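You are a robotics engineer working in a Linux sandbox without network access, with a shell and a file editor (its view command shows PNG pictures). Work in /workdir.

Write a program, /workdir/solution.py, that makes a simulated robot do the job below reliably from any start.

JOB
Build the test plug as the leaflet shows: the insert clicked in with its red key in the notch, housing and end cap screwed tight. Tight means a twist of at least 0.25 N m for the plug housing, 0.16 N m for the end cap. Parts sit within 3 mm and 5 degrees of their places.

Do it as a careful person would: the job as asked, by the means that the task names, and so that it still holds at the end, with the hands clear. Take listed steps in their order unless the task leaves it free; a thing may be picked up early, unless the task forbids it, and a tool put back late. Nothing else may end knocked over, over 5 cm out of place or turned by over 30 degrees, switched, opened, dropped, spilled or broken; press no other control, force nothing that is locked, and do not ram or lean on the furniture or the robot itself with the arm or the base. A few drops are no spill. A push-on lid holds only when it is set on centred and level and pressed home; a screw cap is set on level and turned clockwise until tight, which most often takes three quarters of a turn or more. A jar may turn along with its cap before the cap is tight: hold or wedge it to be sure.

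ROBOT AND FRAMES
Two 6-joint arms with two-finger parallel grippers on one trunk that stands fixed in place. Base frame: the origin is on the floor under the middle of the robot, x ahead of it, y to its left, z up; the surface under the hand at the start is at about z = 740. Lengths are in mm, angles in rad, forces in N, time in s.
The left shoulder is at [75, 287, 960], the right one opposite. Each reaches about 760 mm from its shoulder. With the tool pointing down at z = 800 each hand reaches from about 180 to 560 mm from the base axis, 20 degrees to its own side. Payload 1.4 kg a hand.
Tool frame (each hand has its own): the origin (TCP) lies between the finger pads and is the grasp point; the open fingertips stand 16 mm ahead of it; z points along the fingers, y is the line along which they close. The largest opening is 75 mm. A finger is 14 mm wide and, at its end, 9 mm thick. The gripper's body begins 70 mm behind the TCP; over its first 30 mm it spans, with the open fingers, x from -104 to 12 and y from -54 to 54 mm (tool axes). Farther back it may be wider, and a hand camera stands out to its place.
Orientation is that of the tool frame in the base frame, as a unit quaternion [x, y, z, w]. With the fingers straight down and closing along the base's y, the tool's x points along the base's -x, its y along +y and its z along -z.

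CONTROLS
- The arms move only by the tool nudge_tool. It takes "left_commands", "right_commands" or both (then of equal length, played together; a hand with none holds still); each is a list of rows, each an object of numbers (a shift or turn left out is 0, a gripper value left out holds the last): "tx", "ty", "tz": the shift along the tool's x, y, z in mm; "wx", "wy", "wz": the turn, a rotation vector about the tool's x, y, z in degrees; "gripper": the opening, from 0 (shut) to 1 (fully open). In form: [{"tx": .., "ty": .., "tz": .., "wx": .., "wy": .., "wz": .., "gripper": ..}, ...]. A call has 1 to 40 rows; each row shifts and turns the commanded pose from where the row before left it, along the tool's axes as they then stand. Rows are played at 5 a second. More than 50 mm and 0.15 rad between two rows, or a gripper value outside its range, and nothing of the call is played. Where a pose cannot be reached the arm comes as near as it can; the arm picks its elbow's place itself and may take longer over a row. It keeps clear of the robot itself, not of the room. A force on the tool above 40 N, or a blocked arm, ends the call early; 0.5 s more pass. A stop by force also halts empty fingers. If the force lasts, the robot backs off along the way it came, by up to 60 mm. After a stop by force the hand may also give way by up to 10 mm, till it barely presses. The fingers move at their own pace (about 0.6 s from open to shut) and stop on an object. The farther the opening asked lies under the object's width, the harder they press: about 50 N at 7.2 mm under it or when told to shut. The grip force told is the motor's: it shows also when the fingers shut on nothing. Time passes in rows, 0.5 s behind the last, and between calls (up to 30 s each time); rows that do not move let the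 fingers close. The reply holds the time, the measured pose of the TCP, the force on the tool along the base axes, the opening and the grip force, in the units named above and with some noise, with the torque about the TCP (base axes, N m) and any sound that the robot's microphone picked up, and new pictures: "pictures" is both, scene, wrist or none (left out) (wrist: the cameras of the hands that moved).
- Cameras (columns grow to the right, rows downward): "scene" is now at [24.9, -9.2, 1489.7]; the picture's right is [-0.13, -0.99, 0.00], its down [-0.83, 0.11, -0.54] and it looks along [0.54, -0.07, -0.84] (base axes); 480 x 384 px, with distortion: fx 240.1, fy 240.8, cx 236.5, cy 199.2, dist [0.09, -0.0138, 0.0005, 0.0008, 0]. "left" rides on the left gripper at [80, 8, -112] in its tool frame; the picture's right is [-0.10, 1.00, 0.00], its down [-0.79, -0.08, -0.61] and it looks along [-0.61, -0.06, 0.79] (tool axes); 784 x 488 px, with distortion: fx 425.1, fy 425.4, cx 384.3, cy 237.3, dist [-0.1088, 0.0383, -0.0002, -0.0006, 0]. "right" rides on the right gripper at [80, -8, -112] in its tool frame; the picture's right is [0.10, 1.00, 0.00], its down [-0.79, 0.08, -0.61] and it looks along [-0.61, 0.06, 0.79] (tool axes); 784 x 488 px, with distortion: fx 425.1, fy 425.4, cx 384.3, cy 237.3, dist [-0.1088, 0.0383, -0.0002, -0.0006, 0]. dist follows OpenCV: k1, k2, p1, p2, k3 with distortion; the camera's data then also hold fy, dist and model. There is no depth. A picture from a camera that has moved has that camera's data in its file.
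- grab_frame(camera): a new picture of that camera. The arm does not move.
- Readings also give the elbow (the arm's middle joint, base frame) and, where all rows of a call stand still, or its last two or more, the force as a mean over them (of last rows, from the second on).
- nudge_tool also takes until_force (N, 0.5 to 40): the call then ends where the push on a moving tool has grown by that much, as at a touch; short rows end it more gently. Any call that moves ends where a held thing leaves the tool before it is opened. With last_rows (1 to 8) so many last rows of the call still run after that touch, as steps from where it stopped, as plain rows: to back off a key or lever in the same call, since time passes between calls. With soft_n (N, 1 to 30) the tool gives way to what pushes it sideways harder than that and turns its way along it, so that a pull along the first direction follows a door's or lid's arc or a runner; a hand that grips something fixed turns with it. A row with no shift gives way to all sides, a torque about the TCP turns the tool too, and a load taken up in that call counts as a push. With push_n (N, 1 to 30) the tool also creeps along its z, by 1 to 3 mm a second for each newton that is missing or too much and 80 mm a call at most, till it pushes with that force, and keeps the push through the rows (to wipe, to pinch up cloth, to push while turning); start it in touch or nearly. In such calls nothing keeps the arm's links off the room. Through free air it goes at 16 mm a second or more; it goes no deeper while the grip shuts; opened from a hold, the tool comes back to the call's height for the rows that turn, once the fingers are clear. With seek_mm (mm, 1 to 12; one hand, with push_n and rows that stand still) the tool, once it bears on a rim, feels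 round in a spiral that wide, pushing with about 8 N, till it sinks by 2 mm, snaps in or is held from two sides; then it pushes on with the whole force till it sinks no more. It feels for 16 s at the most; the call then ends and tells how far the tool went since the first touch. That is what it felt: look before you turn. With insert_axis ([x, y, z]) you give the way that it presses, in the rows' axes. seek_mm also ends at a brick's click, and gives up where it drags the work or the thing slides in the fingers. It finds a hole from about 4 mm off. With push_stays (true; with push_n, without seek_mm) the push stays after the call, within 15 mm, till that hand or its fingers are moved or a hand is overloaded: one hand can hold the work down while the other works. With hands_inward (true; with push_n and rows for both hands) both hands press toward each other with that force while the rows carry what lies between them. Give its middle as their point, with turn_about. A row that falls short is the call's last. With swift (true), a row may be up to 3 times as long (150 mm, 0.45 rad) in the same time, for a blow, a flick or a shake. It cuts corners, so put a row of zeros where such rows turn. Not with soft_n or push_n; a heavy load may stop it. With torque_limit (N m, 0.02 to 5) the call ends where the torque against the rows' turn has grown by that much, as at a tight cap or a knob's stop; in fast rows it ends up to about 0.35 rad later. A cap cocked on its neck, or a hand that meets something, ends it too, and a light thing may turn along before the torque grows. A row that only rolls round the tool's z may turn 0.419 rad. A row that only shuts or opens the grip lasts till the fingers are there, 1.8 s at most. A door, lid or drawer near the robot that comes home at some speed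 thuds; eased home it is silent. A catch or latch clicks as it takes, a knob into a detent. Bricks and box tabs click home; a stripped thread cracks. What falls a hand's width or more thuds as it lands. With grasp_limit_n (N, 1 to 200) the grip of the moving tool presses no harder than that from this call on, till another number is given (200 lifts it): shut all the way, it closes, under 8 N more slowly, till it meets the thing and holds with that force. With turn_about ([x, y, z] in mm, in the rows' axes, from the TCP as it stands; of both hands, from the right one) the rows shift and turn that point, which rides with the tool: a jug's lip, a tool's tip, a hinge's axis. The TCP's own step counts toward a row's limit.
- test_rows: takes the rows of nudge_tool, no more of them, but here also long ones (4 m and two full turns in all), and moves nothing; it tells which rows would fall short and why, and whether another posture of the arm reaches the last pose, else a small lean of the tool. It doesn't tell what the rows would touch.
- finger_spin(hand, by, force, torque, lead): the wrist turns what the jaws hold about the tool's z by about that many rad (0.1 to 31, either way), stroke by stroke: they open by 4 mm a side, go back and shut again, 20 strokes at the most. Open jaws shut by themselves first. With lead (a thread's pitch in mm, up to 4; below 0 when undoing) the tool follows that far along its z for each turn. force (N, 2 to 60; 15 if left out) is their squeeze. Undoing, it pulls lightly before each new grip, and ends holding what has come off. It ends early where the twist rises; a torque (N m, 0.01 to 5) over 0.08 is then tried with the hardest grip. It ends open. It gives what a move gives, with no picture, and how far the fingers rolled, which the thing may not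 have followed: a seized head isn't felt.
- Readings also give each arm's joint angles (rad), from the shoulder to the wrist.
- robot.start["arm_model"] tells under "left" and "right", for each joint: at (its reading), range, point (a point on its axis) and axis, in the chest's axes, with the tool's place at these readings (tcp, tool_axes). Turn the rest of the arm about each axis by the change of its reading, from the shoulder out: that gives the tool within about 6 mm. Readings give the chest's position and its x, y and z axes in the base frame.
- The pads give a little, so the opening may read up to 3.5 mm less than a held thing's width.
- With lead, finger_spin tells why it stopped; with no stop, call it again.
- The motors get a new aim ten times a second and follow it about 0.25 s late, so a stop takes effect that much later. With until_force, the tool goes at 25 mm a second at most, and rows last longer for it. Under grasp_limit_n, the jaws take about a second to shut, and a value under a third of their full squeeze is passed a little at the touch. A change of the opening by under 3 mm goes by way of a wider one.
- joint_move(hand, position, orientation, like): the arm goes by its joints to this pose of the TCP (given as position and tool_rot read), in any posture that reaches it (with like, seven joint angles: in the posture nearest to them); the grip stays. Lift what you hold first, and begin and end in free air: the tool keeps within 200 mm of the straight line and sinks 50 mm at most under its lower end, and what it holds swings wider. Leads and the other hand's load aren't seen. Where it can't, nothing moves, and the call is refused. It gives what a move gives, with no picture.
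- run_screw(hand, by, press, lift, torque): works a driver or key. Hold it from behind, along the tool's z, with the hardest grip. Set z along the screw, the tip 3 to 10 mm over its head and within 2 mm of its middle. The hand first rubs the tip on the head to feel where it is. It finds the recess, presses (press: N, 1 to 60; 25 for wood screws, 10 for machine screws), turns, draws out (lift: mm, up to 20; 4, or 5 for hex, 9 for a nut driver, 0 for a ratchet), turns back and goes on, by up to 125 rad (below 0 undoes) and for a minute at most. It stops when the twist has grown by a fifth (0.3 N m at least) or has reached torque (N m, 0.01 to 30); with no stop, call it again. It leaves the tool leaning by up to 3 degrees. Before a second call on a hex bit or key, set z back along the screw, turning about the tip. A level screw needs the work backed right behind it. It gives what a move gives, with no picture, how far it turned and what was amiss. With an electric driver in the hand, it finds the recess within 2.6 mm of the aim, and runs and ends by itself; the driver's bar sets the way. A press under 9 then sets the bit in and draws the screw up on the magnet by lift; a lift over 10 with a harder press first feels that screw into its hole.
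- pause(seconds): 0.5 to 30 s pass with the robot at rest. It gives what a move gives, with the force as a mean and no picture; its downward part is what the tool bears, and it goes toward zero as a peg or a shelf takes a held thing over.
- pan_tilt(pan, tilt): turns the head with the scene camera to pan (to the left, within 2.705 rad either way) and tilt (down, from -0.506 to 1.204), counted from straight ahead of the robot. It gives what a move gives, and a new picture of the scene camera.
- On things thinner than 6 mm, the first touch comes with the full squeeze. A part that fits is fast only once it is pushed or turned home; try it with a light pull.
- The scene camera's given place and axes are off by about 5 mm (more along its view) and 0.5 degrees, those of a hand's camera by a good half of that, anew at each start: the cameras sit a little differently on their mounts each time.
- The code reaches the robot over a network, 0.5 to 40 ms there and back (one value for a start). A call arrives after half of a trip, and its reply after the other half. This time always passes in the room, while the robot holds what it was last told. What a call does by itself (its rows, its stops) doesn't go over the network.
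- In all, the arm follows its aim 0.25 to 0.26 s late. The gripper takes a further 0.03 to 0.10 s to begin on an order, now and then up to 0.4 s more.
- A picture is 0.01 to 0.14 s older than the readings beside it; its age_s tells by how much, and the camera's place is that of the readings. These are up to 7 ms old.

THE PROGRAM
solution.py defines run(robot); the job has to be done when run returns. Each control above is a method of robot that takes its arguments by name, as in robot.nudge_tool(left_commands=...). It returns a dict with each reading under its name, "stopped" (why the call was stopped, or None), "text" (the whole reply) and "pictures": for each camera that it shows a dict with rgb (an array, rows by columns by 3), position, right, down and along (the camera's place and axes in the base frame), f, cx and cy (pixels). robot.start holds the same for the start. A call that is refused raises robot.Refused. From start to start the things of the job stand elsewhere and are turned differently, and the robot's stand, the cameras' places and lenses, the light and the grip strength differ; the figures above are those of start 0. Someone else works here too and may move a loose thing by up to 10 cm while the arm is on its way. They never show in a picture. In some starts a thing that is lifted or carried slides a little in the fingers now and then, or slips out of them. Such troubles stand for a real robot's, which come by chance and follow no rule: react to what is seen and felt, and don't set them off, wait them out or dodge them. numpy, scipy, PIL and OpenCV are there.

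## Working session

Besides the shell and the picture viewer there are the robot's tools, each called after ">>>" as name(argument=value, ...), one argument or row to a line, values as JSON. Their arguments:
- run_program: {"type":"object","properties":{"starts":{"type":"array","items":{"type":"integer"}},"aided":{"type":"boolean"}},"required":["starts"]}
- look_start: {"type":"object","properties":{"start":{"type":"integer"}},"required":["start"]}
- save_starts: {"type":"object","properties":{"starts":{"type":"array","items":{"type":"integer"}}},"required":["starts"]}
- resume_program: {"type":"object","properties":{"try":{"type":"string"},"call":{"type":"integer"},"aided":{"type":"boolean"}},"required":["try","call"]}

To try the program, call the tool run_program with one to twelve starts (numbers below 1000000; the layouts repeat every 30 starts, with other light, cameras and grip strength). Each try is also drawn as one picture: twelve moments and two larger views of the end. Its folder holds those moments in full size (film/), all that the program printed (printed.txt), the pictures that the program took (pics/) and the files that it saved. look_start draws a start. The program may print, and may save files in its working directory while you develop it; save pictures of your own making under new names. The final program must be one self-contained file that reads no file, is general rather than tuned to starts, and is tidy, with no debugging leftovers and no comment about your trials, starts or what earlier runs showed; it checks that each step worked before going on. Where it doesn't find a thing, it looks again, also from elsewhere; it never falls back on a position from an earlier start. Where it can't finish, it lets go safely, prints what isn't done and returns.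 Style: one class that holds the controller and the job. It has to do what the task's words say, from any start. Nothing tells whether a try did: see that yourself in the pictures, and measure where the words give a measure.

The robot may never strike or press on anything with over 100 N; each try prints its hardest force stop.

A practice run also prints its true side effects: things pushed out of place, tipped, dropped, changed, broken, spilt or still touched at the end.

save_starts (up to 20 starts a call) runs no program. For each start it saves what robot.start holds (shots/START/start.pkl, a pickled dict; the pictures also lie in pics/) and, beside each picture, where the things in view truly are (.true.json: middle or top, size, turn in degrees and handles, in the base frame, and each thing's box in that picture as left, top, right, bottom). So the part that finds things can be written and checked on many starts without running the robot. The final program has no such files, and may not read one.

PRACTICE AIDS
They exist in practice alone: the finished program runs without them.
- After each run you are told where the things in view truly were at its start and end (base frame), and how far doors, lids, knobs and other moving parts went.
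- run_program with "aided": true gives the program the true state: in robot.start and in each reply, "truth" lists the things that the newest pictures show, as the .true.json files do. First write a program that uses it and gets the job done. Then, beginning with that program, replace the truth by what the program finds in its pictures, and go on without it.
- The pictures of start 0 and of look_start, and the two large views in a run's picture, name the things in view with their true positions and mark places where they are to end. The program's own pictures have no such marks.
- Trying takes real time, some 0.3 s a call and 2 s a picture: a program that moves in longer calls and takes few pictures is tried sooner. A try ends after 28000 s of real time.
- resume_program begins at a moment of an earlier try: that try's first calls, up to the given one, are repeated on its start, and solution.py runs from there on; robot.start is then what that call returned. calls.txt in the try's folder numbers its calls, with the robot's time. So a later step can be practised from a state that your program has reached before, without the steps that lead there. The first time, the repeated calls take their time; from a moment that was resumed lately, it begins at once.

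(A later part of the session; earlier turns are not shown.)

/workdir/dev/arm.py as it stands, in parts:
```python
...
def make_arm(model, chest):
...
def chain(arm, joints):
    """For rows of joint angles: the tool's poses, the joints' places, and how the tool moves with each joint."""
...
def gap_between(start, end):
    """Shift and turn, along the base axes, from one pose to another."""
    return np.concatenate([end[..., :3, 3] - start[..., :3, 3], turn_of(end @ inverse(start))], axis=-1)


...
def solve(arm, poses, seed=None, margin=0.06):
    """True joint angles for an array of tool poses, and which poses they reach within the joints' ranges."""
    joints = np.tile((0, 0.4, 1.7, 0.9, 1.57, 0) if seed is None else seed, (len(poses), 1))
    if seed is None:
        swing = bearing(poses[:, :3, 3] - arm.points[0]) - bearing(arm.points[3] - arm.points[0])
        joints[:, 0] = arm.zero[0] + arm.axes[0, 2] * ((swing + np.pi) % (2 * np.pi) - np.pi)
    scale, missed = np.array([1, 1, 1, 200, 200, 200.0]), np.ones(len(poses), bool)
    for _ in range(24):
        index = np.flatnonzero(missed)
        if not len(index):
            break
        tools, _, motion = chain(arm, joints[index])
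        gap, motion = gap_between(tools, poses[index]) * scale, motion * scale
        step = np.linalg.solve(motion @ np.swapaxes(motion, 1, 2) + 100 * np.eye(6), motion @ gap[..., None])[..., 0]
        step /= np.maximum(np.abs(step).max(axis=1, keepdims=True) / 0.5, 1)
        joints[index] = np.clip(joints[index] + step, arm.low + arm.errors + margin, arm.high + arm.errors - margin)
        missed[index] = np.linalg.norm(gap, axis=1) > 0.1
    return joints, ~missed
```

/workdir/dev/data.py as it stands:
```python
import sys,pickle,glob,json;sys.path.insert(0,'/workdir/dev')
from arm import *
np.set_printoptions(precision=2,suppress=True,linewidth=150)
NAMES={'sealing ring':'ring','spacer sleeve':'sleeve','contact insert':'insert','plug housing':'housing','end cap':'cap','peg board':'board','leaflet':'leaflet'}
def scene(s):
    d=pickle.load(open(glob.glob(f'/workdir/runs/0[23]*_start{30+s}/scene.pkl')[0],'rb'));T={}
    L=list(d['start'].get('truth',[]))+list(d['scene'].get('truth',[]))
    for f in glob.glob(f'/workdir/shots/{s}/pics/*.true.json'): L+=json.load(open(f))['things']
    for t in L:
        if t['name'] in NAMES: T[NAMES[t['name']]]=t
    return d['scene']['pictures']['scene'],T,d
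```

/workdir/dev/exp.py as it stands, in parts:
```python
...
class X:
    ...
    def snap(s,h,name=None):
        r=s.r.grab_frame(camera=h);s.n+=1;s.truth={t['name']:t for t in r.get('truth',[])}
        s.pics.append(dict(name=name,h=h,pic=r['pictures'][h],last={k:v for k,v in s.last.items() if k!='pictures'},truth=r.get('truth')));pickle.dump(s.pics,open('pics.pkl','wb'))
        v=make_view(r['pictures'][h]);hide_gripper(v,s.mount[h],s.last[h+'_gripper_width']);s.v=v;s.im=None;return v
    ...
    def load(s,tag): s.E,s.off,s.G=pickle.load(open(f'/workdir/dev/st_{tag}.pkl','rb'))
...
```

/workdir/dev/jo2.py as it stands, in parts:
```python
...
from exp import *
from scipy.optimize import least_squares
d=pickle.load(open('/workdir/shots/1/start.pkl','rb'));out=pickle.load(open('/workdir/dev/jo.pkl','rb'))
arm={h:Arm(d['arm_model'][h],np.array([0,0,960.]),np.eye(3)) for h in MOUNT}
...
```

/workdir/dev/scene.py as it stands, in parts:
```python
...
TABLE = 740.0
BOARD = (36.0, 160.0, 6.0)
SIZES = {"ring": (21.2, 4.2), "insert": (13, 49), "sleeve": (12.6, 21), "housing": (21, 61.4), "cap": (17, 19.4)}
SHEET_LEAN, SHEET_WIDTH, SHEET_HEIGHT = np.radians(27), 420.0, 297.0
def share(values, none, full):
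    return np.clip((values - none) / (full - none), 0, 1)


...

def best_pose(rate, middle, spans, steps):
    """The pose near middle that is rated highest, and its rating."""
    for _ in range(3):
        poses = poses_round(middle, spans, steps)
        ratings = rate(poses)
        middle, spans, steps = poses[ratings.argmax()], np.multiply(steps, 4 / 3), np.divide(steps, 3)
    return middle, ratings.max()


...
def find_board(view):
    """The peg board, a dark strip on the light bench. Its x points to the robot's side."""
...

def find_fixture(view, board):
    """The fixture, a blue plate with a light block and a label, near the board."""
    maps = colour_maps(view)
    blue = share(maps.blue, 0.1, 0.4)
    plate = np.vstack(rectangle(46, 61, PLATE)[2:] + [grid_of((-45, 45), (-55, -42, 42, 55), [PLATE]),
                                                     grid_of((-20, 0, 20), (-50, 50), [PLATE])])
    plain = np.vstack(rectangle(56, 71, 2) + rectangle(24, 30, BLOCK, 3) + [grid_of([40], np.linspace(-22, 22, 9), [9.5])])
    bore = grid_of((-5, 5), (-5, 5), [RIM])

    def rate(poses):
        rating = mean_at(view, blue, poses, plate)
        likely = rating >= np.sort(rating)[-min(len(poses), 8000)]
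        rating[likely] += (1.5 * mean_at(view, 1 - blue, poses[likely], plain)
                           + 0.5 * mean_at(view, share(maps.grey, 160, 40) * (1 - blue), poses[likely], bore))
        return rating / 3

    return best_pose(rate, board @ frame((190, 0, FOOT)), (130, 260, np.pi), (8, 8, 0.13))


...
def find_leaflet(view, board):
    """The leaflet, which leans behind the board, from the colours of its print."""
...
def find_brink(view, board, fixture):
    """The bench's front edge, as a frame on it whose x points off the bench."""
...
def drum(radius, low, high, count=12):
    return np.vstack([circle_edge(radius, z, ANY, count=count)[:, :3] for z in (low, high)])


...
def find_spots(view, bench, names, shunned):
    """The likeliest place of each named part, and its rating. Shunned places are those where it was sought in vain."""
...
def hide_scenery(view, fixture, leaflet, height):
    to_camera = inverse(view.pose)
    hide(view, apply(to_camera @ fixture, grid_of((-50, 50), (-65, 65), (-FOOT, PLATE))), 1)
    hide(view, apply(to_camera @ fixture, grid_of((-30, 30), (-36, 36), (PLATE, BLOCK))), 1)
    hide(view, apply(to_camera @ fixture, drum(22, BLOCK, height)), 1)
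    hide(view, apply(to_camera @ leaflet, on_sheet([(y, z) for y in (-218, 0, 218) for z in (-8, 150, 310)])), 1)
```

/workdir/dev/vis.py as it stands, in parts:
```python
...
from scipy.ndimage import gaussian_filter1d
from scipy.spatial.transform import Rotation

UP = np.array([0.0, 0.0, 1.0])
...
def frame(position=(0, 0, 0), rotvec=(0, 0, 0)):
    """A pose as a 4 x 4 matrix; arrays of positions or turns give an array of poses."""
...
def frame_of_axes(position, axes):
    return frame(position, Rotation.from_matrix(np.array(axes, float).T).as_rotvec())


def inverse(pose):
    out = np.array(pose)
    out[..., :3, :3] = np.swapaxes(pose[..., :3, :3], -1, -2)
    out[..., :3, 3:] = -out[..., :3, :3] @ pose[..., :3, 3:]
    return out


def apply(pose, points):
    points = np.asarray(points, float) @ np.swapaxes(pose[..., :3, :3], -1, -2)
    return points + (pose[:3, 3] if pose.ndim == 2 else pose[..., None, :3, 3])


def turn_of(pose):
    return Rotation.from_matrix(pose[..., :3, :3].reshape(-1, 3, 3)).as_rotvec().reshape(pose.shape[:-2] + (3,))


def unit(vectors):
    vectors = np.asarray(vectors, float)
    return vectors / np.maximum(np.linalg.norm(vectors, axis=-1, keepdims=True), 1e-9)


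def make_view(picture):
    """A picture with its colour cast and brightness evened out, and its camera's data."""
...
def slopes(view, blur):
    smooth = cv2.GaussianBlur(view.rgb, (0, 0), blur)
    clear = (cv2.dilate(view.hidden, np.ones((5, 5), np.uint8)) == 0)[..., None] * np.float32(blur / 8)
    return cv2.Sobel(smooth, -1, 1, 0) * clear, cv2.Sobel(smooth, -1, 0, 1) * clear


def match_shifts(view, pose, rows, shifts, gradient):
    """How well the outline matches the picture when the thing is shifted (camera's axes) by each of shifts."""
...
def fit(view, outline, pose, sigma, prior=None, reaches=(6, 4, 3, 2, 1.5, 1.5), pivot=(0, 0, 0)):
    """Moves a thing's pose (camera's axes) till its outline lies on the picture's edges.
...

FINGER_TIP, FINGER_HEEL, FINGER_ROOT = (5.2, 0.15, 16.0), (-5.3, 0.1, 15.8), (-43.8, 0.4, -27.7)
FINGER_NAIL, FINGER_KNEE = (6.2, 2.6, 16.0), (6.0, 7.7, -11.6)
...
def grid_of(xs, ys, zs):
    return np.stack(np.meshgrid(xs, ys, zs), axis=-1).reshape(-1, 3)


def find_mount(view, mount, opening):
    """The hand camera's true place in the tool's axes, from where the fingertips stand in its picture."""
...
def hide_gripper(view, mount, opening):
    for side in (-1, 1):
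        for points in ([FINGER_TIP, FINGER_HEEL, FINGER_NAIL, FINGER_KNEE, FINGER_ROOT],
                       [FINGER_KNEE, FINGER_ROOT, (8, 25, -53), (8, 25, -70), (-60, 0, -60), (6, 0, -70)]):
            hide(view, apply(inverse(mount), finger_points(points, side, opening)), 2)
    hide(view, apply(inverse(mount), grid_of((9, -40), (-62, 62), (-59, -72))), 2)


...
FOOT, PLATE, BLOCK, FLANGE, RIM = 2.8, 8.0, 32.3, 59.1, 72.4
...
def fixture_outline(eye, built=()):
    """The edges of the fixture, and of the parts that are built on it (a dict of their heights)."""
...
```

```bash
cd /workdir && cat > dev/room.py <<'E'
from scene import *

DOWN = np.diag([-1.0, 1.0, -1.0, 1.0])
AZIMUTHS = np.radians(np.arange(0, 360, 15))
TILTS = np.radians([-45, -35, -25, -10, 0, 10, 20, 30, 38, 45, 55])


def pointing(azimuth, tilt):
    """The tool with its camera looking along the azimuth, and its fingers tilted that way from straight down."""
    azimuth, tilt = (np.asarray(angle, float)[..., None] for angle in (azimuth, tilt))
    return frame(rotvec=azimuth * UP) @ frame(rotvec=tilt * (0, -1, 0)) @ DOWN


def raised(pose, height):
    return frame(np.asarray(height, float)[..., None] * UP) @ pose


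def block(pose, x, y, low, high, radius=0.0):
    """An obstacle: a box of half widths x and y, grown sideways by a radius."""
    return inverse(pose @ frame((0, 0, (low + high) / 2))), np.array([x, y, (high - low) / 2]), radius


def clearance(points, obstacles):
    """The distance of each point from the nearest obstacle."""
    nearest = np.full(points.shape[:-1], 1e3, np.float32)
    for to_local, half, radius in obstacles:
        x, y, z = np.moveaxis(np.abs(points @ np.float32(to_local[:3, :3].T) + np.float32(to_local[:3, 3])) - np.float32(half), -1, 0)
        side = np.hypot(np.maximum(x, 0), np.maximum(y, 0)) + np.minimum(np.maximum(x, y), 0) - np.float32(radius)
        nearest = np.minimum(nearest, np.hypot(np.maximum(side, 0), np.maximum(z, 0)) + np.minimum(np.maximum(side, z), 0))
    return nearest


def hand_balls(opening):
    """Balls (x, y, z, radius) in the tool's axes that fill the fingers, the gripper's body and the camera."""
    finger = [(5.2, 0, 16, 0), (-5.3, 0, 16, 0), (6, 3, 16, 0), (-5, 3, 16, 0), (6, 5, 2, 0), (-8, 5, 2, 1), (-17, 1, 3, 1),
              (6, 8, -12, 1), (-12, 8, -12, 2), (-30, 2, -12, 2), (9, 12, -30, 3), (-18, 12, -30, 3), (-45, 4, -29, 3),
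              (13, 18, -52, 5), (-20, 18, -52, 5), (-62, 8, -50, 5)]
    fingers = [(x, side * (y + opening / 2), z, radius) for x, y, z, radius in finger for side in (-1, 1)]
    body = [(x, y, -80, 14) for x in (-94, -70, -46, -22, 2) for y in (-44, -15, 15, 44)]
    return np.array(fingers + body + [(87, 0, -121, 36), (45, 0, -135, 28), (-44, 0, -125, 58), (-44, 0, -170, 55)], float)
E
cat > dev/ctl.py <<'E'
from room import *

HANDS = ("left", "right")
MOUNTS = {"left": frame((79.92, 7.87, -112.06), (-0.496, -0.5474, 1.6015)),
          "right": frame((80.08, -7.96, -111.48), (-0.5335, -0.4835, 1.4155))}
FOLDED = np.array([-1.0, -0.25, 1.75, 1.25, 1.57, 0.0])
PLATFORM = block(frame(), 155, 410, 0, 895)
WIDE = 75.0


class PlugBuilder:
    """Builds the test plug. Steps that go wrong raise RuntimeError, and are then tried again from a new look."""

    def __init__(self, robot):
        self.robot, self.reading = robot, robot.start
        chest = frame_of_axes(self.reading["chest position"], self.reading["chest axes"])
        self.arms = {hand: make_arm(self.reading["arm_model"][hand], chest) for hand in HANDS}
        for hand, arm in self.arms.items():
            arm.mount = find_mount(make_view(self.reading["pictures"][hand]), MOUNTS[hand], self.opening(hand))[0]
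            arm.sightings, arm.slack = [], np.eye(4)
        self.bench = None
        self.built, self.loose, self.shunned, self.confirmed = {}, {}, {}, set()
        self.held = None

    # Moving

    def opening(self, hand):
        return self.reading[hand + "_gripper_width"]

    def joints(self, hand):
        """The arm's true joint angles, from the finer reading of the tool's pose."""
        arm, scale = self.arms[hand], np.array([1, 1, 1, 100, 100, 100])
        read = frame(self.reading[hand + "_position"], Rotation.from_quat(self.reading[hand + "_tool_rot"]).as_rotvec())
        joints = np.array(self.reading[hand + "_joint angles"])[arm.used]
        tools, _, motion = chain(arm, joints[None])
        motion = motion[0] * scale
        return joints + arm.errors + np.linalg.solve(motion @ motion.T + 400 * np.eye(6),
                                                     motion @ (gap_between(tools[0], read) * scale))

    def tool(self, hand):
        arm = self.arms[hand]
        return chain(arm, self.joints(hand)[None])[0][0] @ arm.slack

    def send(self, hand, rows, **options):
        for first in range(0, len(rows), 40):
            self.reading = self.robot.nudge_tool(**{hand + "_commands": rows[first:first + 40]}, **options)
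            if self.held and self.opening(hand) < 2 * SIZES[self.held.name][0] - 8:
                name, self.held = self.held.name, None
                raise RuntimeError(f"the {name} slipped out of the fingers")
            if self.reading["stopped"]:
                if "torque_limit" in options and "torque" in self.reading["stopped"]:
                    return
                raise RuntimeError(f"the {hand} arm was stopped: {self.reading['stopped']}")

    def follow(self, hand, path, pace=40.0, opening=None, rest=0, **options):
        """Moves through a list of true joint angles, by at most pace (mm) in a row."""
        arm, path = self.arms[hand], np.vstack([self.joints(hand), path])
        fine = np.vstack([np.linspace(a, b, 8, endpoint=False) for a, b in zip(path, path[1:])] + [path[-1]])
        poses = chain(arm, fine)[0]
        gaps = gap_between(poses[:-1], poses[1:])
        length = np.r_[0, np.cumsum(np.maximum(np.linalg.norm(gaps[:, :3], axis=1) / pace,
                                               np.linalg.norm(gaps[:, 3:], axis=1) / 0.13) + 1e-9)]
        marks = np.linspace(0, length[-1], 1 + int(np.ceil(length[-1])))
        poses = chain(arm, np.stack([np.interp(marks, length, angles) for angles in (fine - arm.errors).T], axis=1))[0]
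        steps = inverse(poses[:-1]) @ poses[1:]
        rows = [dict(zip(("tx", "ty", "tz", "wx", "wy", "wz"), row.tolist()))
                for row in np.hstack([steps[:, :3, 3], np.degrees(turn_of(steps))])]
        if opening is not None:
            rows[0]["gripper"] = min(opening / WIDE, 1.0)
        self.send(hand, rows + [{}] * rest, **options)

    def line(self, hand, goal, start=None):
        """Joint angles along the straight way to a pose, as far as the arm can follow it, and whether it can."""
        arm, seed = self.arms[hand], self.joints(hand) if start is None else start
        here = chain(arm, seed[None])[0][0]
        gap = gap_between(here, goal)
        shares = np.linspace(0, 1, 2 + int(max(np.linalg.norm(gap[:3]) / 15, np.linalg.norm(gap[3:]) / 0.1)))[1:, None]
        poses = frame(here[:3, 3] + shares * gap[:3], shares * gap[3:]) @ frame(rotvec=turn_of(here))
        path, reached = solve(arm, poses, seed, 0.01)
        return path, reached.all()

    def glide(self, hand, goal, pace=20.0, **options):
        path, reached = self.line(hand, goal @ inverse(self.arms[hand].slack))
        if not reached:
            raise RuntimeError(f"the {hand} arm does not reach")
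        self.follow(hand, path, pace, **options)

    def grip(self, hand, opening):
        self.send(hand, [{"gripper": min(opening / WIDE, 1.0)}, {}, {}])

    def obstacles(self, without=None):
        bench = self.bench
        top = max([RIM] + [z + SIZES[name][1] for name, z in self.built.items()])
        things = [PLATFORM, block(bench.board, BOARD[0], BOARD[1], -50, BOARD[2] + 3),
                  block(bench.leaflet @ frame(rotvec=(0, -SHEET_LEAN, 0)) @ frame((-55, 0, 0)), 59, 216, -60, 303),
                  block(bench.fixture, 51, 66, -50, 13), block(bench.fixture, 31, 37, 0, BLOCK + 1),
                  block(bench.fixture, 0, 0, 0, top, 23)]
        for name, pose in self.loose.items():
            if name != without:
                radius, height = SIZES[name if name in self.confirmed or name != "sleeve" else "housing"]
                doubt = 1 if name in self.confirmed else 6
                things.append(block(pose, 0, 0, -doubt, height + doubt, radius + doubt))
        return things

    def room(self, hand, joints, balls, obstacles):
        """For rows of joint angles: how far the hand (or other balls) and the forearm stay from the obstacles."""
        poses, places, _ = chain(self.arms[hand], joints)
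        forearm = places[:, 3:4] + np.array([0, 0.25, 0.5, 0.75])[:, None] * (places[:, 2:3] - places[:, 3:4])
        points = np.float32(np.concatenate([apply(poses, balls[:, :3]), forearm], axis=1))
        return (clearance(points, obstacles) - np.r_[balls[:, 3], [52] * 4]).min(axis=1)

    def travel(self, hand, goal, opening=None):
        """Goes to joint angles by the lowest way that keeps clear of everything."""
        arm, start = self.arms[hand], self.joints(hand)
        balls = hand_balls(max(self.opening(hand), opening or 0))
        if self.held:
            radius, height = SIZES[self.held.name]
            balls = np.vstack([balls, np.pad(apply(self.held.pose, drum(radius, 0, height, 8)), ((0, 0), (0, 1)))])
        obstacles = self.obstacles() + [block(frame(), 2000, 2000, 0, TABLE + 55)]
        ends, ways = chain(arm, np.array([start, goal]))[0], []
        for fold in (0, 0.3, 0.6, 1):
            for height in TABLE + np.array([90, 115, 140, 165, 190, 220, 260]):
                up, down = (self.line(hand, raised(pose, max(height - pose[2, 3], 0)), joints)[0]
                            for pose, joints in zip(ends, (start, goal)))
                over = np.linspace(up[-1], down[-1], 31)
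                over[:, 1:] += (FOLDED[1:] - over[:, 1:]) * fold * np.minimum(1, 4 * np.sin(np.linspace(0, np.pi, 31)) / np.pi)[:, None]
                ways.append((self.room(hand, over, balls, obstacles).min(), np.vstack([up, over, down[::-1], goal])))
                if ways[-1][0] > 15:
                    break
            if ways[-1][0] > 15:
                break
        gap, way = max(ways, key=lambda way: way[0])
        if gap < 0:
            raise RuntimeError(f"there is no clear way for the {hand} arm")
        arm.slack = np.eye(4)
        self.follow(hand, way, opening=opening)

    def travel_to(self, hand, pose, opening=None):
        joints, reached = solve(self.arms[hand], pose[None], margin=0.02)
        if not reached[0]:
            raise RuntimeError(f"the {hand} arm does not reach")
        self.travel(hand, joints[0], opening)

    def park(self, hand):
        """Folds the arm away to its side, out of the head camera's view."""
        joints = self.joints(hand)
        if np.abs(joints - FOLDED).max() < 0.2:
            return
        if self.bench is None:
            self.follow(hand, [np.r_[joints[0], FOLDED[1:]], FOLDED])
        else:
            self.travel(hand, FOLDED, WIDE)

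    def strain(self, hand, poses, balls, obstacles, lift=30):
        """A cost for each tool pose: infinite where the arm cannot work there, higher where room is short."""
        arm, flat = self.arms[hand], poses.reshape(-1, 4, 4)
        cost = np.full(len(flat), np.inf)
        outward = flat[:, :3, 3] - arm.points[0]
        index = np.flatnonzero((np.linalg.norm(outward, axis=1) < 780) & (flat[:, 2, 2] < -0.5))
        if len(index):
            joints, reached = solve(arm, flat[index], margin=0.1)
            index, joints = index[reached], joints[reached]
        if len(index):
            beyond = frame(12 * unit(outward[index] * (1, 1, 0)) + lift * UP) @ flat[index]
            reached = solve(arm, beyond, joints, 0.04)[1]
            gap = self.room(hand, joints, balls, obstacles)
            tight = np.minimum(joints - arm.low, arm.high - joints).min(axis=1)
            cost[index] = np.where(reached & (gap > 0), 6 * share(gap, 14, 0) ** 2 + share(tight, 0.3, 0.1), np.inf)
        return cost.reshape(poses.shape[:-2])

    # Looking

    def look(self, hand):
        arm = self.arms[hand]
        view = make_view(self.robot.grab_frame(camera=hand)["pictures"][hand])
        view.pose = self.tool(hand) @ arm.mount
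        hide_gripper(view, arm.mount, self.opening(hand))
        return view

    def look_from_head(self):
        for hand in HANDS:
            self.park(hand)
        view = make_view(self.robot.grab_frame(camera="scene")["pictures"]["scene"])
        view.pose[:3, 3] += self.bench.shift if self.bench else 0
        return view

    def find_bench(self):
        """Finds the peg board, the fixture, the leaflet and the bench's edge, turning the head if need be."""
        for pan in (None, 0.0, -0.5, 0.5, -0.25, 0.25):
            if pan is not None:
                self.robot.pan_tilt(pan=pan, tilt=1.0)
            view = self.look_from_head()
            board, board_rating = find_board(view)
            fixture, fixture_rating = find_fixture(view, board @ frame((190, 0, FOOT)), (130, 260, np.pi), (8, 8, 0.13))
            leaflet, leaflet_rating = find_leaflet(view, board)
            if board_rating > 0.7 and fixture_rating > 0.72 and leaflet_rating > 0.2:
                self.bench = SimpleNamespace(board=board, fixture=fixture, leaflet=leaflet, shift=np.zeros(3),
                                             brink=find_brink(view, board, fixture)[0], first=fixture)
                return
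        raise RuntimeError("the fixture and its peg board were not found")

    def spots_in(self, view):
        top = max([RIM] + [z + SIZES[name][1] for name, z in self.built.items()])
        hide_scenery(view, self.bench.fixture, self.bench.leaflet, top)
        spots = find_spots(view, self.bench, [name for name in SIZES if name not in self.built], self.shunned)
        return {name: pose for name, (pose, rating) in spots.items() if rating > 0.06}

    def survey(self):
        self.loose, self.confirmed = self.spots_in(self.look_from_head()), set()

    def viewpoints(self, hand, target, distance):
        """Tool poses (by tilt and azimuth) from which the hand's camera sees a point, and a cost for each."""
        tilts = np.radians([0, 12, 25, 38])[:, None]
        sight = apply(MOUNTS[hand], distance * unit([0, -0.12, 1]))
        poses = frame(target) @ pointing(AZIMUTHS, tilts) @ frame(-sight)
        obstacles = self.obstacles()
        cost = self.strain(hand, poses, hand_balls(WIDE) + (0, 0, 0, 8), obstacles, 0) + 3 * tilts
        eyes = (poses @ MOUNTS[hand])[..., None, :3, 3]
        hidden = clearance(np.float32(target + np.linspace(0.3, 0.9, 9)[:, None] * (eyes - target)), obstacles).min(axis=-1)
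        return poses, cost + 4 * share(hidden, 20, 0)

    def sight_fixture(self, hand, view, wide=False):
        """Fits the fixture in a hand's picture, and so learns where the hand truly is."""
        arm, guess = self.arms[hand], self.bench.fixture

        def outline(eye):
            return fixture_outline(eye, self.built)

        if wide:
            guess = find_fixture(view, guess, (55, 55, 0.2), (4, 4, 0.05))[0]
        fits = [snap(view, outline, inverse(view.pose) @ guess @ frame(rotvec=turn * UP), 9, (20, 20, 20, 0.1, 0.1, 0.1),
                     (10, 7, 5, 4, 3, 2, 1.5, 1.5), RIM) for turn in ((0, np.pi) if wide else (0,))]
        best = max(fits, key=lambda result: result.score)
        if best.score < 0.55 or best.share < 0.3:
            return False
        if best is not fits[0]:
            self.bench.fixture = self.bench.fixture @ frame(rotvec=np.pi * UP)
            self.bench.first = self.bench.first @ frame(rotvec=np.pi * UP)
        seen, joints = inverse(arm.mount @ best.pose), self.joints(hand) - arm.errors
        if best.share > 0.7 and all(np.abs(joints - earlier).max() > 0.25 for earlier, _ in arm.sightings):
            arm.sightings.append((joints, seen))
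            self.calibrate()
        arm.slack = inverse(chain(arm, self.joints(hand)[None])[0][0]) @ self.bench.fixture @ seen
        view.pose = self.tool(hand) @ arm.mount
        return True

    def calibrate(self):
        """Finds the errors of the joints' readings and the fixture's place that agree best with all sightings."""
        bench = self.bench

        def misfit(values):
            fixture = frame(values[12:15]) @ bench.first @ frame(rotvec=values[15] * UP)
            gaps = [gap_between(chain(arm, np.array([joints for joints, _ in arm.sightings]) + errors)[0],
                                fixture @ np.array([seen for _, seen in arm.sightings])) / (1.2, 1.2, 1.2, 0.006, 0.006, 0.006)
                    for arm, errors in zip(self.arms.values(), (values[:6], values[6:12])) if arm.sightings]
            return np.r_[np.vstack(gaps).ravel(), values / np.r_[[0.02, 0.02, 0.02, 0.04, 0.04, 0.04] * 2, 8, 8, 2, 0.03]]

        values = least_squares(misfit, np.zeros(16), loss="soft_l1", f_scale=2, x_scale="jac").x
        for arm, errors in zip(self.arms.values(), (values[:6], values[6:12])):
            arm.errors = errors
        move = frame(np.r_[values[12:14], 0] - bench.shift)
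        bench.board, bench.leaflet, bench.brink = move @ bench.board, move @ bench.leaflet, move @ bench.brink
        bench.fixture = frame(values[12:15]) @ bench.first @ frame(rotvec=values[15] * UP)
        bench.shift = np.r_[values[12:14], 0]

    def acquaint(self, hand):
        """Looks at the fixture from several sides, till the errors of this arm are known."""
        arm, visited = self.arms[hand], []
        for _ in range(6):
            if len(arm.sightings) >= 3:
                return
            poses, cost = self.viewpoints(hand, apply(self.bench.fixture, (0, 0, BLOCK)), 250 + 25 * (len(visited) // 3))
            for pose in visited:
                cost = cost + 5 * share(np.linalg.norm(turn_of(poses @ inverse(pose)), axis=-1), 1.3, 0)
            if np.isinf(cost.min()):
                return
            visited.append(poses[np.unravel_index(cost.argmin(), cost.shape)])
            self.travel_to(hand, visited[-1], WIDE)
            self.sight_fixture(hand, self.look(hand), wide=True)
E
python3 - <<'E'
s=open('/workdir/dev/scene.py').read()
s=s.replace('def find_fixture(view, board):','def find_fixture(view, middle, spans, steps):').replace('a label, near the board."""','a label."""').replace('best_pose(rate, board @ frame((190, 0, FOOT)), (130, 260, np.pi), (8, 8, 0.13))','best_pose(rate, middle, spans, steps)')
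open('/workdir/dev/scene.py','w').write(s)
s=open('/workdir/dev/vis.py').read()
s=s.replace('from scipy.spatial','from scipy.optimize import least_squares\nfrom scipy.spatial')
s=s.replace('''FINGER_TIP, FINGER_HEEL, FINGER_ROOT =''','''def snap(view, outline, pose, span, sigma, reaches=(6, 4, 3, 2, 1.5, 1.5), height=0):
    """Seeks a thing within span (mm) of a pose across the line of sight, and fits it there."""
    sight = unit(apply(pose, height * UP))
    across = unit(np.cross(sight, (0, 1, 0)))
    step = max(0.7, span / 12)
    steps = np.arange(-span, span + 0.1, step)
    shifts = grid_of(steps, steps, (-0.7 * span, 0, 0.7 * span)) @ np.array([across, np.cross(sight, across), sight])
    ratings = match_shifts(view, pose, outline(inverse(pose)[:3, 3]), shifts, slopes(view, 2 * step))
    return fit(view, outline, frame(shifts[ratings.argmax()]) @ pose, sigma, pose, reaches, height * UP)


FINGER_TIP, FINGER_HEEL, FINGER_ROOT =''')
open('/workdir/dev/vis.py','w').write(s)
s=open('/workdir/dev/arm.py').read()
s=s.replace('joints = np.tile((0, 0.4, 1.7, 0.9, 1.57, 0) if seed is None else seed, (len(poses), 1))','joints = np.zeros((len(poses), 6)) + ((0, 0.4, 1.7, 0.9, 1.57, 0) if seed is None else seed)')
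open('/workdir/dev/arm.py','w').write(s)
E
cat > dev/dbg.py <<'E'
"""development wrapper: logs calls, keeps pictures"""
import sys,pickle,time,os,traceback;sys.path.insert(0,'/workdir/dev')
import numpy as np
np.set_printoptions(precision=1,suppress=True,linewidth=170)
LOG=None
def log(*a):
    global LOG
    if LOG is None: LOG=open('out.txt','a')
    print(*a,file=LOG,flush=True)
NAMES={'sealing ring':'ring','spacer sleeve':'sleeve','contact insert':'insert','plug housing':'housing','end cap':'cap'}
class Spy:
    def __init__(s,robot,n=0): s.r=robot;s.start=robot.start;s.Refused=robot.Refused;s.n=n;s.truth={};s.pic=None
    def __getattr__(s,name):
        f=getattr(s.r,name)
        def call(**kw):
            r=f(**kw);s.n+=1
            if name=='grab_frame': s.pic=r['pictures'][kw['camera']];s.truth={NAMES.get(t['name'],t['name']):t for t in r.get('truth',[])}
            else:
                x=[l for l in r['text'].split('\n') if not l.startswith(('t:','left_','right_','chest','head'))]
                if x: log('   !',s.n,x)
            return r
        return call
E
cat > dev/collect2.py <<'E'
from dbg import *
from ctl import *
def run(robot):
    R=Spy(robot);b=PlugBuilder(R);t=time.time();out=[]
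    b.find_bench();b.survey();T=dict(R.truth)
    def keep(h,v,name,guess): out.append(dict(h=h,name=name,guess=guess,pic=R.pic,truth=R.truth,cam=v.pose,mount=b.arms[h].mount,w=b.opening(h),bench=pickle.dumps(b.bench)))
    for h in HANDS:
        try:
            b.acquaint(h);a=b.arms[h];log(h,len(a.sightings),np.degrees(a.errors),b.bench.shift,'slack',a.slack[:3,3],np.degrees(turn_of(a.slack)),R.n,'%.0fs'%(time.time()-t))
        except RuntimeError as e: log('ERR',e);print(e)
        b.park(h)
    b.survey()
    for name,P in list(b.loose.items()):
        V={h:b.viewpoints(h,P[:3,3]+[0,0,20],215) for h in HANDS};h=min(V,key=lambda h:V[h][1].min());poses,c=V[h]
        k=np.unravel_index(c.argmin(),c.shape);log(name,h,k,c.min())
        b.park(HANDS[h=='left'])
        try: b.travel_to(h,poses[k],WIDE);keep(h,b.look(h),name,P)
        except RuntimeError as e: log('ERR',e);print(e)
    pickle.dump(out,open('looks.pkl','wb'));log('%.0fs'%(time.time()-t))
E
cat > solution.py <<'E'
import sys;sys.path.insert(0,'/workdir/dev')
from collect2 import run
E
```

```text
(no output)
```

>>> run_program(
  starts=[0,12],
  aided=true,
)

```text
start 0: the program ran to its end; ended at 83 s after 33 calls; force stops 0; side effects: none; picture: runs/032_start0/film.png
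truly, at the start (base frame, mm): sealing ring middle [604.0, -39.0, 757.0], turned -133.0 degrees; spacer sleeve middle [419.0, -38.0, 751.0], turned 118.0 degrees; contact insert middle [634.0, 113.0, 765.0], turned 165.0 degrees; plug housing middle [380.0, -144.0, 771.0], turned 150.0 degrees; end cap middle [421.0, -227.0, 750.0], turned 65.0 degrees; peg board middle [604.0, -39.0, 747.0], turned -133.0 degrees; leaflet middle [722.0, -181.0, 873.0], turned -129.0 degrees
truly, at the end (base frame, mm): sealing ring middle [604.0, -39.0, 757.0], turned -133.0 degrees; spacer sleeve middle [419.0, -38.0, 751.0], turned 118.0 degrees; contact insert middle [640.0, 182.0, 765.0], turned 166.0 degrees; plug housing middle [380.0, -144.0, 771.0], turned 150.0 degrees; end cap middle [421.0, -227.0, 750.0], turned 65.0 degrees; peg board middle [604.0, -39.0, 747.0], turned -133.0 degrees; leaflet middle [722.0, -181.0, 873.0], turned -129.0 degrees

start 12: the program ran to its end; ended at 81 s after 31 calls; force stops 0; side effects: none; picture: runs/032_start12/film.png
truly, at the start (base frame, mm): sealing ring middle [529.0, -191.0, 757.0], turned -130.0 degrees; spacer sleeve middle [534.0, -59.0, 751.0], turned 179.0 degrees; contact insert middle [522.0, 34.0, 765.0], turned 95.0 degrees; plug housing middle [416.0, -275.0, 777.0], turned -53.0 degrees; end cap middle [412.0, -176.0, 750.0], turned 33.0 degrees; peg board middle [529.0, -191.0, 747.0], turned -130.0 degrees
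truly, at the end (base frame, mm): sealing ring middle [529.0, -191.0, 757.0], turned -130.0 degrees; spacer sleeve middle [534.0, -59.0, 751.0], turned 179.0 degrees; contact insert middle [522.0, 34.0, 765.0], turned 95.0 degrees; plug housing middle [416.0, -275.0, 777.0], turned -53.0 degrees; end cap middle [412.0, -176.0, 750.0], turned 33.0 degrees; peg board middle [529.0, -191.0, 747.0], turned -130.0 degrees; leaflet middle [687.0, -316.0, 873.0], turned -126.0 degrees
```

```bash
cd /workdir && tail -n 20 runs/032_*/out.txt
```

```text
==> runs/032_start0/out.txt <==
   ! 11 ["left joints allow a turn about the tool's z of: [2.094, -2.269]"]
   ! 12 ["right joints allow a turn about the tool's z of: [1.222, -2.967]"]
   ! 14 ["right joints allow a turn about the tool's z of: [2.793, -1.396]"]
   ! 16 ["right joints allow a turn about the tool's z of: [0.349, -0.698]"]
   ! 18 ["right joints allow a turn about the tool's z of: [1.222, -0.698]"]
right 3 [-0.1  0.4 -0.2  2.2  2.3 -2.6] [ -0.2 -17.    0. ] slack [-1.4 -0.9 -0.1] [-0.2  0.1  0.2] 19 54s
   ! 20 ["right joints allow a turn about the tool's z of: [2.094, -2.269]"]
ring right (np.int64(2), np.int64(0)) 1.3089969389957472
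   ! 22 ["right joints allow a turn about the tool's z of: [1.571, -2.618]"]
cap right (np.int64(0), np.int64(0)) 0.0
   ! 24 ["right joints allow a turn about the tool's z of: [1.92, -2.269]"]
insert left (np.int64(2), np.int64(0)) 1.3089969389957472
   ! 26 ["right joints allow a turn about the tool's z of: [2.094, -2.269]"]
   ! 27 ["left joints allow a turn about the tool's z of: [2.443, -1.745]"]
housing right (np.int64(1), np.int64(6)) 1.2561726991330282
   ! 29 ["left joints allow a turn about the tool's z of: [2.094, -2.269]"]
   ! 30 ["right joints allow a turn about the tool's z of: [3.491, -0.873]"]
sleeve right (np.int64(1), np.int64(7)) 1.2561741892491476
   ! 32 ["right joints allow a turn about the tool's z of: [3.491, -0.698]"]
86s

==> runs/032_start12/out.txt <==
left 3 [ 0.1  0.4  0.  -1.4  0.7 -1.6] [2.7 0.4 0. ] slack [-0.2  0.9  2.5] [-0.3 -0.1 -0.1] 10 29s
   ! 11 ["left joints allow a turn about the tool's z of: [2.269, -2.094]"]
   ! 12 ["right joints allow a turn about the tool's z of: [1.396, -2.618]"]
   ! 14 ["right joints allow a turn about the tool's z of: [2.967, -1.222]"]
   ! 16 ["right joints allow a turn about the tool's z of: [0.175, -4.014]"]
right 3 [ 0.4 -0.2 -0.  -1.8  1.   1.6] [4.2 1.7 0. ] slack [-1.1  0.1  0.7] [-0.1 -0.1  0.3] 17 51s
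   ! 18 ["right joints allow a turn about the tool's z of: [2.269, -2.094]"]
ring right (np.int64(0), np.int64(19)) 0.0
   ! 20 ["right joints allow a turn about the tool's z of: [0.524, -0.873]"]
cap right (np.int64(0), np.int64(0)) 0.0
   ! 22 ["right joints allow a turn about the tool's z of: [1.745, -2.443]"]
insert left (np.int64(1), np.int64(0)) 0.6283185307179586
   ! 24 ["right joints allow a turn about the tool's z of: [2.269, -2.094]"]
   ! 25 ["left joints allow a turn about the tool's z of: [2.618, -1.396]"]
housing right (np.int64(1), np.int64(3)) 1.2561757389699117
   ! 27 ["left joints allow a turn about the tool's z of: [2.269, -2.094]"]
   ! 28 ["right joints allow a turn about the tool's z of: [2.967, -1.222]"]
sleeve right (np.int64(1), np.int64(4)) 1.2561780039464132
   ! 30 ["right joints allow a turn about the tool's z of: [2.793, -1.396]"]
84s
```

```bash
cd /workdir && sed -i "s/'chest','head'))\]/'chest','head','left joints','right joints'))]/" dev/dbg.py && cat > dev/prof.py <<'E'
from data import *
from ctl import *
import cProfile,pstats,time
L=pickle.load(open('/workdir/runs/032_start12/looks.pkl','rb'));d=pickle.load(open('/workdir/shots/12/start.pkl','rb'))
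def go():
    b=PlugBuilder(SimpleNamespace(start=d));b.bench=pickle.loads(L[0]['bench']);b.follow=lambda *a,**k:None
    P,c=b.viewpoints('left',b.bench.fixture[:3,3],250);b.travel_to('left',P[np.unravel_index(c.argmin(),c.shape)])
    v=make_view(L[1]['pic']);v.pose=L[1]['cam'];find_fixture(v,b.bench.fixture,(55,55,.2),(4,4,.05))
    snap(v,fixture_outline,inverse(v.pose)@b.bench.fixture,9,(20,20,20,.1,.1,.1),(10, 7, 5, 4, 3, 2, 1.5, 1.5), RIM)
    b.spots_in(make_view(scene(12)[0]))
cProfile.run('go()','/tmp/p');pstats.Stats('/tmp/p').sort_stats('cumtime').print_stats(16)
E
python3 dev/prof.py | cut -c1-130 | tail -22
```

```text
   Ordered by: cumulative time
   List reduced from 443 to 16 due to restriction <16>

   ncalls  tottime  percall  cumtime  percall filename:lineno(function)
        1    0.000    0.000    3.571    3.571 {built-in method builtins.exec}
        1    0.000    0.000    3.571    3.571 <string>:1(<module>)
        1    0.002    0.002    3.571    3.571 /workdir/dev/prof.py:5(go)
        1    0.000    0.000    1.963    1.963 /workdir/dev/ctl.py:202(spots_in)
        1    0.012    0.012    1.961    1.961 /workdir/dev/scene.py:130(find_spots)
       18    0.070    0.004    1.902    0.106 /workdir/dev/scene.py:21(mean_at)
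      175    1.222    0.007    1.390    0.008 /workdir/dev/vis.py:70(project)
        3    0.199    0.066    0.787    0.262 /workdir/dev/vis.py:247(match_shifts)
        1    0.001    0.001    0.776    0.776 /workdir/dev/ctl.py:14(__init__)
        2    0.005    0.002    0.728    0.364 /workdir/dev/vis.py:328(find_mount)
      184    0.532    0.003    0.534    0.003 /workdir/dev/vis.py:42(apply)
     1186    0.379    0.000    0.379    0.000 {method 'reduce' of 'numpy.ufunc' objects}
        1    0.002    0.002    0.351    0.351 /workdir/dev/vis.py:291(snap)
      159    0.008    0.000    0.344    0.002 /workdir/dev/vis.py:91(sample)
        1    0.000    0.000    0.256    0.256 /workdir/dev/scene.py:64(find_fixture)
      159    0.208    0.001    0.208    0.001 {remap}
```

>>> run_program(
  starts=[61,62,63,65,68,69,70,71,79,82],
  aided=true,
)

```text
start 61: the program ran to its end; ended at 75 s after 31 calls; force stops 0; side effects: none; picture: runs/033_start61/film.png
truly, at the start (base frame, mm): sealing ring middle [422.0, -170.0, 757.0], turned -137.0 degrees; spacer sleeve middle [245.0, -207.0, 751.0], turned -64.0 degrees; contact insert middle [398.0, 104.0, 765.0], turned -14.0 degrees; plug housing middle [493.0, -42.0, 776.0], turned -113.0 degrees; end cap middle [337.0, -300.0, 755.0], turned -128.0 degrees; leaflet middle [500.0, -370.0, 873.0], turned -138.0 degrees; peg board middle [422.0, -170.0, 747.0], turned -137.0 degrees
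truly, at the end (base frame, mm): sealing ring middle [422.0, -170.0, 757.0], turned -137.0 degrees; spacer sleeve middle [245.0, -207.0, 751.0], turned -64.0 degrees; contact insert middle [398.0, 104.0, 765.0], turned -14.0 degrees; plug housing middle [493.0, -42.0, 776.0], turned -113.0 degrees; peg board middle [422.0, -170.0, 747.0], turned -137.0 degrees; leaflet middle [500.0, -370.0, 873.0], turned -138.0 degrees

start 62: the program ran to its end; ended at 90 s after 32 calls; force stops 0; side effects: none; picture: runs/033_start62/film.png
truly, at the start (base frame, mm): sealing ring middle [523.0, 170.0, 757.0], turned -45.0 degrees; spacer sleeve middle [486.0, 21.0, 751.0], turned -19.0 degrees; contact insert middle [688.0, -73.0, 765.0], turned -172.0 degrees; plug housing middle [412.0, 332.0, 771.0], turned -51.0 degrees; end cap middle [315.0, 101.0, 750.0], turned 65.0 degrees; peg board middle [523.0, 170.0, 747.0], turned -45.0 degrees
truly, at the end (base frame, mm): sealing ring middle [523.0, 170.0, 757.0], turned -45.0 degrees; spacer sleeve middle [486.0, 21.0, 751.0], turned -19.0 degrees; plug housing middle [412.0, 332.0, 771.0], turned -51.0 degrees; end cap middle [315.0, 101.0, 750.0], turned 65.0 degrees; peg board middle [523.0, 170.0, 747.0], turned -45.0 degrees; leaflet middle [763.0, 251.0, 873.0], turned -37.0 degrees; insulating tape middle [368.0, 792.0, 749.0], turned -45.0 degrees

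start 63: the program ran to its end; ended at 87 s after 31 calls; force stops 0; side effects: none; picture: runs/033_start63/film.png
truly, at the start (base frame, mm): sealing ring middle [466.0, -116.0, 757.0], turned -131.0 degrees; spacer sleeve middle [285.0, -68.0, 751.0], turned -63.0 degrees; contact insert middle [501.0, -46.0, 771.0], turned 85.0 degrees; plug housing middle [508.0, 21.0, 774.0], turned -126.0 degrees; end cap middle [375.0, -260.0, 754.0], turned 100.0 degrees; peg board middle [466.0, -116.0, 747.0], turned -131.0 degrees; leaflet middle [658.0, -241.0, 873.0], turned -132.0 degrees
truly, at the end (base frame, mm): sealing ring middle [466.0, -116.0, 757.0], turned -131.0 degrees; spacer sleeve middle [285.0, -68.0, 751.0], turned -63.0 degrees; contact insert middle [501.0, -46.0, 771.0], turned 85.0 degrees; plug housing middle [508.0, 21.0, 774.0], turned -126.0 degrees; end cap middle [291.0, -316.0, 750.0], turned 110.0 degrees; peg board middle [466.0, -116.0, 747.0], turned -131.0 degrees; leaflet middle [658.0, -241.0, 873.0], turned -132.0 degrees

start 65: the program ran to its end; ended at 84 s after 31 calls; force stops 0; side effects: none; picture: runs/033_start65/film.png
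truly, at the start (base frame, mm): sealing ring middle [523.0, -170.0, 757.0], turned -135.0 degrees; spacer sleeve middle [595.0, -141.0, 757.0], turned 97.0 degrees; contact insert middle [520.0, 1.0, 765.0], turned 0.0 degrees; plug housing middle [325.0, -159.0, 771.0], turned -175.0 degrees; end cap middle [462.0, -324.0, 750.0], turned -8.0 degrees; peg board middle [523.0, -170.0, 747.0], turned -135.0 degrees; leaflet middle [693.0, -320.0, 873.0], turned -140.0 degrees
truly, at the end (base frame, mm): sealing ring middle [523.0, -170.0, 757.0], turned -135.0 degrees; spacer sleeve middle [595.0, -141.0, 757.0], turned 97.0 degrees; contact insert middle [520.0, 1.0, 765.0], turned 0.0 degrees; plug housing middle [325.0, -159.0, 771.0], turned -175.0 degrees; end cap middle [462.0, -324.0, 750.0], turned -8.0 degrees; peg board middle [523.0, -170.0, 747.0], turned -135.0 degrees; leaflet middle [693.0, -320.0, 873.0], turned -140.0 degrees

start 68: the program ran to its end; ended at 85 s after 31 calls; force stops 0; side effects: none; picture: runs/033_start68/film.png
truly, at the start (base frame, mm): sealing ring middle [428.0, -91.0, 757.0], turned -140.0 degrees; spacer sleeve middle [385.0, -184.0, 755.0], turned 92.0 degrees; contact insert middle [292.0, -123.0, 753.0], turned 39.0 degrees; plug housing middle [432.0, -226.0, 771.0], turned 32.0 degrees; end cap middle [571.0, 161.0, 750.0], turned -166.0 degrees; peg board middle [428.0, -91.0, 747.0], turned -140.0 degrees; leaflet middle [645.0, -236.0, 873.0], turned -133.0 degrees
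truly, at the end (base frame, mm): sealing ring middle [428.0, -91.0, 757.0], turned -140.0 degrees; spacer sleeve middle [385.0, -184.0, 755.0], turned 92.0 degrees; contact insert middle [292.0, -123.0, 753.0], turned 39.0 degrees; plug housing middle [432.0, -226.0, 771.0], turned 32.0 degrees; end cap middle [571.0, 161.0, 750.0], turned -166.0 degrees; peg board middle [428.0, -91.0, 747.0], turned -140.0 degrees; leaflet middle [645.0, -236.0, 873.0], turned -133.0 degrees

start 69: the program ran to its end; ended at 69 s after 29 calls; force stops 0; side effects: none; picture: runs/033_start69/film.png
truly, at the start (base frame, mm): sealing ring middle [523.0, -281.0, 757.0], turned -140.0 degrees; spacer sleeve middle [498.0, -334.0, 757.0], turned 106.0 degrees; contact insert middle [364.0, -414.0, 752.0], turned -57.0 degrees; plug housing middle [682.0, -106.0, 771.0], turned -63.0 degrees; end cap middle [449.0, -213.0, 750.0], turned 124.0 degrees; peg board middle [523.0, -281.0, 747.0], turned -140.0 degrees; leaflet middle [641.0, -422.0, 873.0], turned -136.0 degrees
truly, at the end (base frame, mm): sealing ring middle [523.0, -281.0, 757.0], turned -140.0 degrees; spacer sleeve middle [498.0, -334.0, 757.0], turned 106.0 degrees; contact insert middle [364.0, -414.0, 752.0], turned -57.0 degrees; plug housing middle [682.0, -106.0, 771.0], turned -63.0 degrees; end cap middle [449.0, -213.0, 750.0], turned 124.0 degrees; peg board middle [523.0, -281.0, 747.0], turned -140.0 degrees; leaflet middle [641.0, -422.0, 873.0], turned -136.0 degrees

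start 70: the program ran to its end; ended at 88 s after 31 calls; force stops 0; side effects: none; picture: runs/033_start70/film.png
truly, at the start (base frame, mm): sealing ring middle [501.0, -66.0, 757.0], turned -132.0 degrees; spacer sleeve middle [291.0, -120.0, 751.0], turned 32.0 degrees; contact insert middle [514.0, 121.0, 765.0], turned -12.0 degrees; plug housing middle [475.0, -168.0, 775.0], turned -143.0 degrees; end cap middle [627.0, 91.0, 750.0], turned 4.0 degrees; peg board middle [501.0, -66.0, 747.0], turned -132.0 degrees; leaflet middle [662.0, -178.0, 873.0], turned -133.0 degrees
truly, at the end (base frame, mm): sealing ring middle [501.0, -66.0, 757.0], turned -132.0 degrees; spacer sleeve middle [291.0, -120.0, 751.0], turned 32.0 degrees; contact insert middle [514.0, 121.0, 765.0], turned -12.0 degrees; plug housing middle [475.0, -168.0, 775.0], turned -143.0 degrees; end cap middle [627.0, 91.0, 750.0], turned 4.0 degrees; peg board middle [501.0, -66.0, 747.0], turned -132.0 degrees; leaflet middle [662.0, -178.0, 873.0], turned -133.0 degrees

start 71: the program ran to its end; ended at 86 s after 31 calls; force stops 0; side effects: none; picture: runs/033_start71/film.png
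truly, at the start (base frame, mm): sealing ring middle [492.0, -6.0, 757.0], turned -139.0 degrees; spacer sleeve middle [602.0, -33.0, 751.0], turned -54.0 degrees; contact insert middle [552.0, -90.0, 765.0], turned -128.0 degrees; plug housing middle [398.0, -44.0, 777.0], turned -33.0 degrees; end cap middle [353.0, -96.0, 755.0], turned 29.0 degrees; peg board middle [492.0, -6.0, 747.0], turned -139.0 degrees
truly, at the end (base frame, mm): sealing ring middle [492.0, -6.0, 757.0], turned -139.0 degrees; spacer sleeve middle [602.0, -33.0, 751.0], turned -54.0 degrees; contact insert middle [552.0, -90.0, 765.0], turned -128.0 degrees; plug housing middle [398.0, -44.0, 777.0], turned -33.0 degrees; end cap middle [353.0, -96.0, 755.0], turned 29.0 degrees; peg board middle [492.0, -6.0, 747.0], turned -139.0 degrees; leaflet middle [763.0, -128.0, 873.0], turned -136.0 degrees; terminal block middle [357.0, -579.0, 753.0], turned -140.0 degrees; bench bin middle [389.0, -615.0, 782.0], turned -135.0 degrees; terminal block middle [421.0, -651.0, 753.0], turned -130.0 degrees

start 79: the program ran to its end; ended at 91 s after 32 calls; force stops 0; side effects: none; picture: runs/033_start79/film.png
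truly, at the start (base frame, mm): sealing ring middle [575.0, 9.0, 757.0], turned -128.0 degrees; spacer sleeve middle [592.0, 84.0, 757.0], turned -143.0 degrees; contact insert middle [348.0, 90.0, 765.0], turned -83.0 degrees; plug housing middle [480.0, -37.0, 775.0], turned 27.0 degrees; end cap middle [366.0, -29.0, 750.0], turned 171.0 degrees; peg board middle [575.0, 9.0, 747.0], turned -128.0 degrees; leaflet middle [625.0, -262.0, 873.0], turned -145.0 degrees
truly, at the end (base frame, mm): sealing ring middle [575.0, 9.0, 757.0], turned -128.0 degrees; spacer sleeve middle [592.0, 84.0, 757.0], turned -143.0 degrees; contact insert middle [348.0, 90.0, 765.0], turned -83.0 degrees; plug housing middle [480.0, -37.0, 775.0], turned 27.0 degrees; end cap middle [366.0, -29.0, 750.0], turned 171.0 degrees; peg board middle [575.0, 9.0, 747.0], turned -128.0 degrees; leaflet middle [625.0, -262.0, 873.0], turned -145.0 degrees; terminal block middle [322.0, -614.0, 753.0], turned -140.0 degrees; bench bin middle [354.0, -651.0, 782.0], turned -135.0 degrees; terminal block middle [385.0, -687.0, 753.0], turned -130.0 degrees

start 82: the program ran to its end; ended at 84 s after 30 calls; force stops 0; side effects: none; picture: runs/033_start82/film.png
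truly, at the start (base frame, mm): sealing ring middle [523.0, 99.0, 757.0], turned -45.0 degrees; spacer sleeve middle [327.0, 149.0, 751.0], turned -69.0 degrees; contact insert middle [513.0, 202.0, 753.0], turned 133.0 degrees; plug housing middle [682.0, -168.0, 771.0], turned 109.0 degrees; end cap middle [480.0, 39.0, 750.0], turned 161.0 degrees; peg board middle [523.0, 99.0, 747.0], turned -45.0 degrees; leaflet middle [609.0, 281.0, 873.0], turned -45.0 degrees
truly, at the end (base frame, mm): sealing ring middle [523.0, 99.0, 757.0], turned -45.0 degrees; spacer sleeve middle [327.0, 149.0, 751.0], turned -69.0 degrees; contact insert middle [513.0, 202.0, 753.0], turned 133.0 degrees; plug housing middle [682.0, -168.0, 771.0], turned 109.0 degrees; end cap middle [480.0, 39.0, 750.0], turned 161.0 degrees; peg board middle [523.0, 99.0, 747.0], turned -45.0 degrees; leaflet middle [609.0, 281.0, 873.0], turned -45.0 degrees; insulating tape middle [368.0, 721.0, 749.0], turned -45.0 degrees
```

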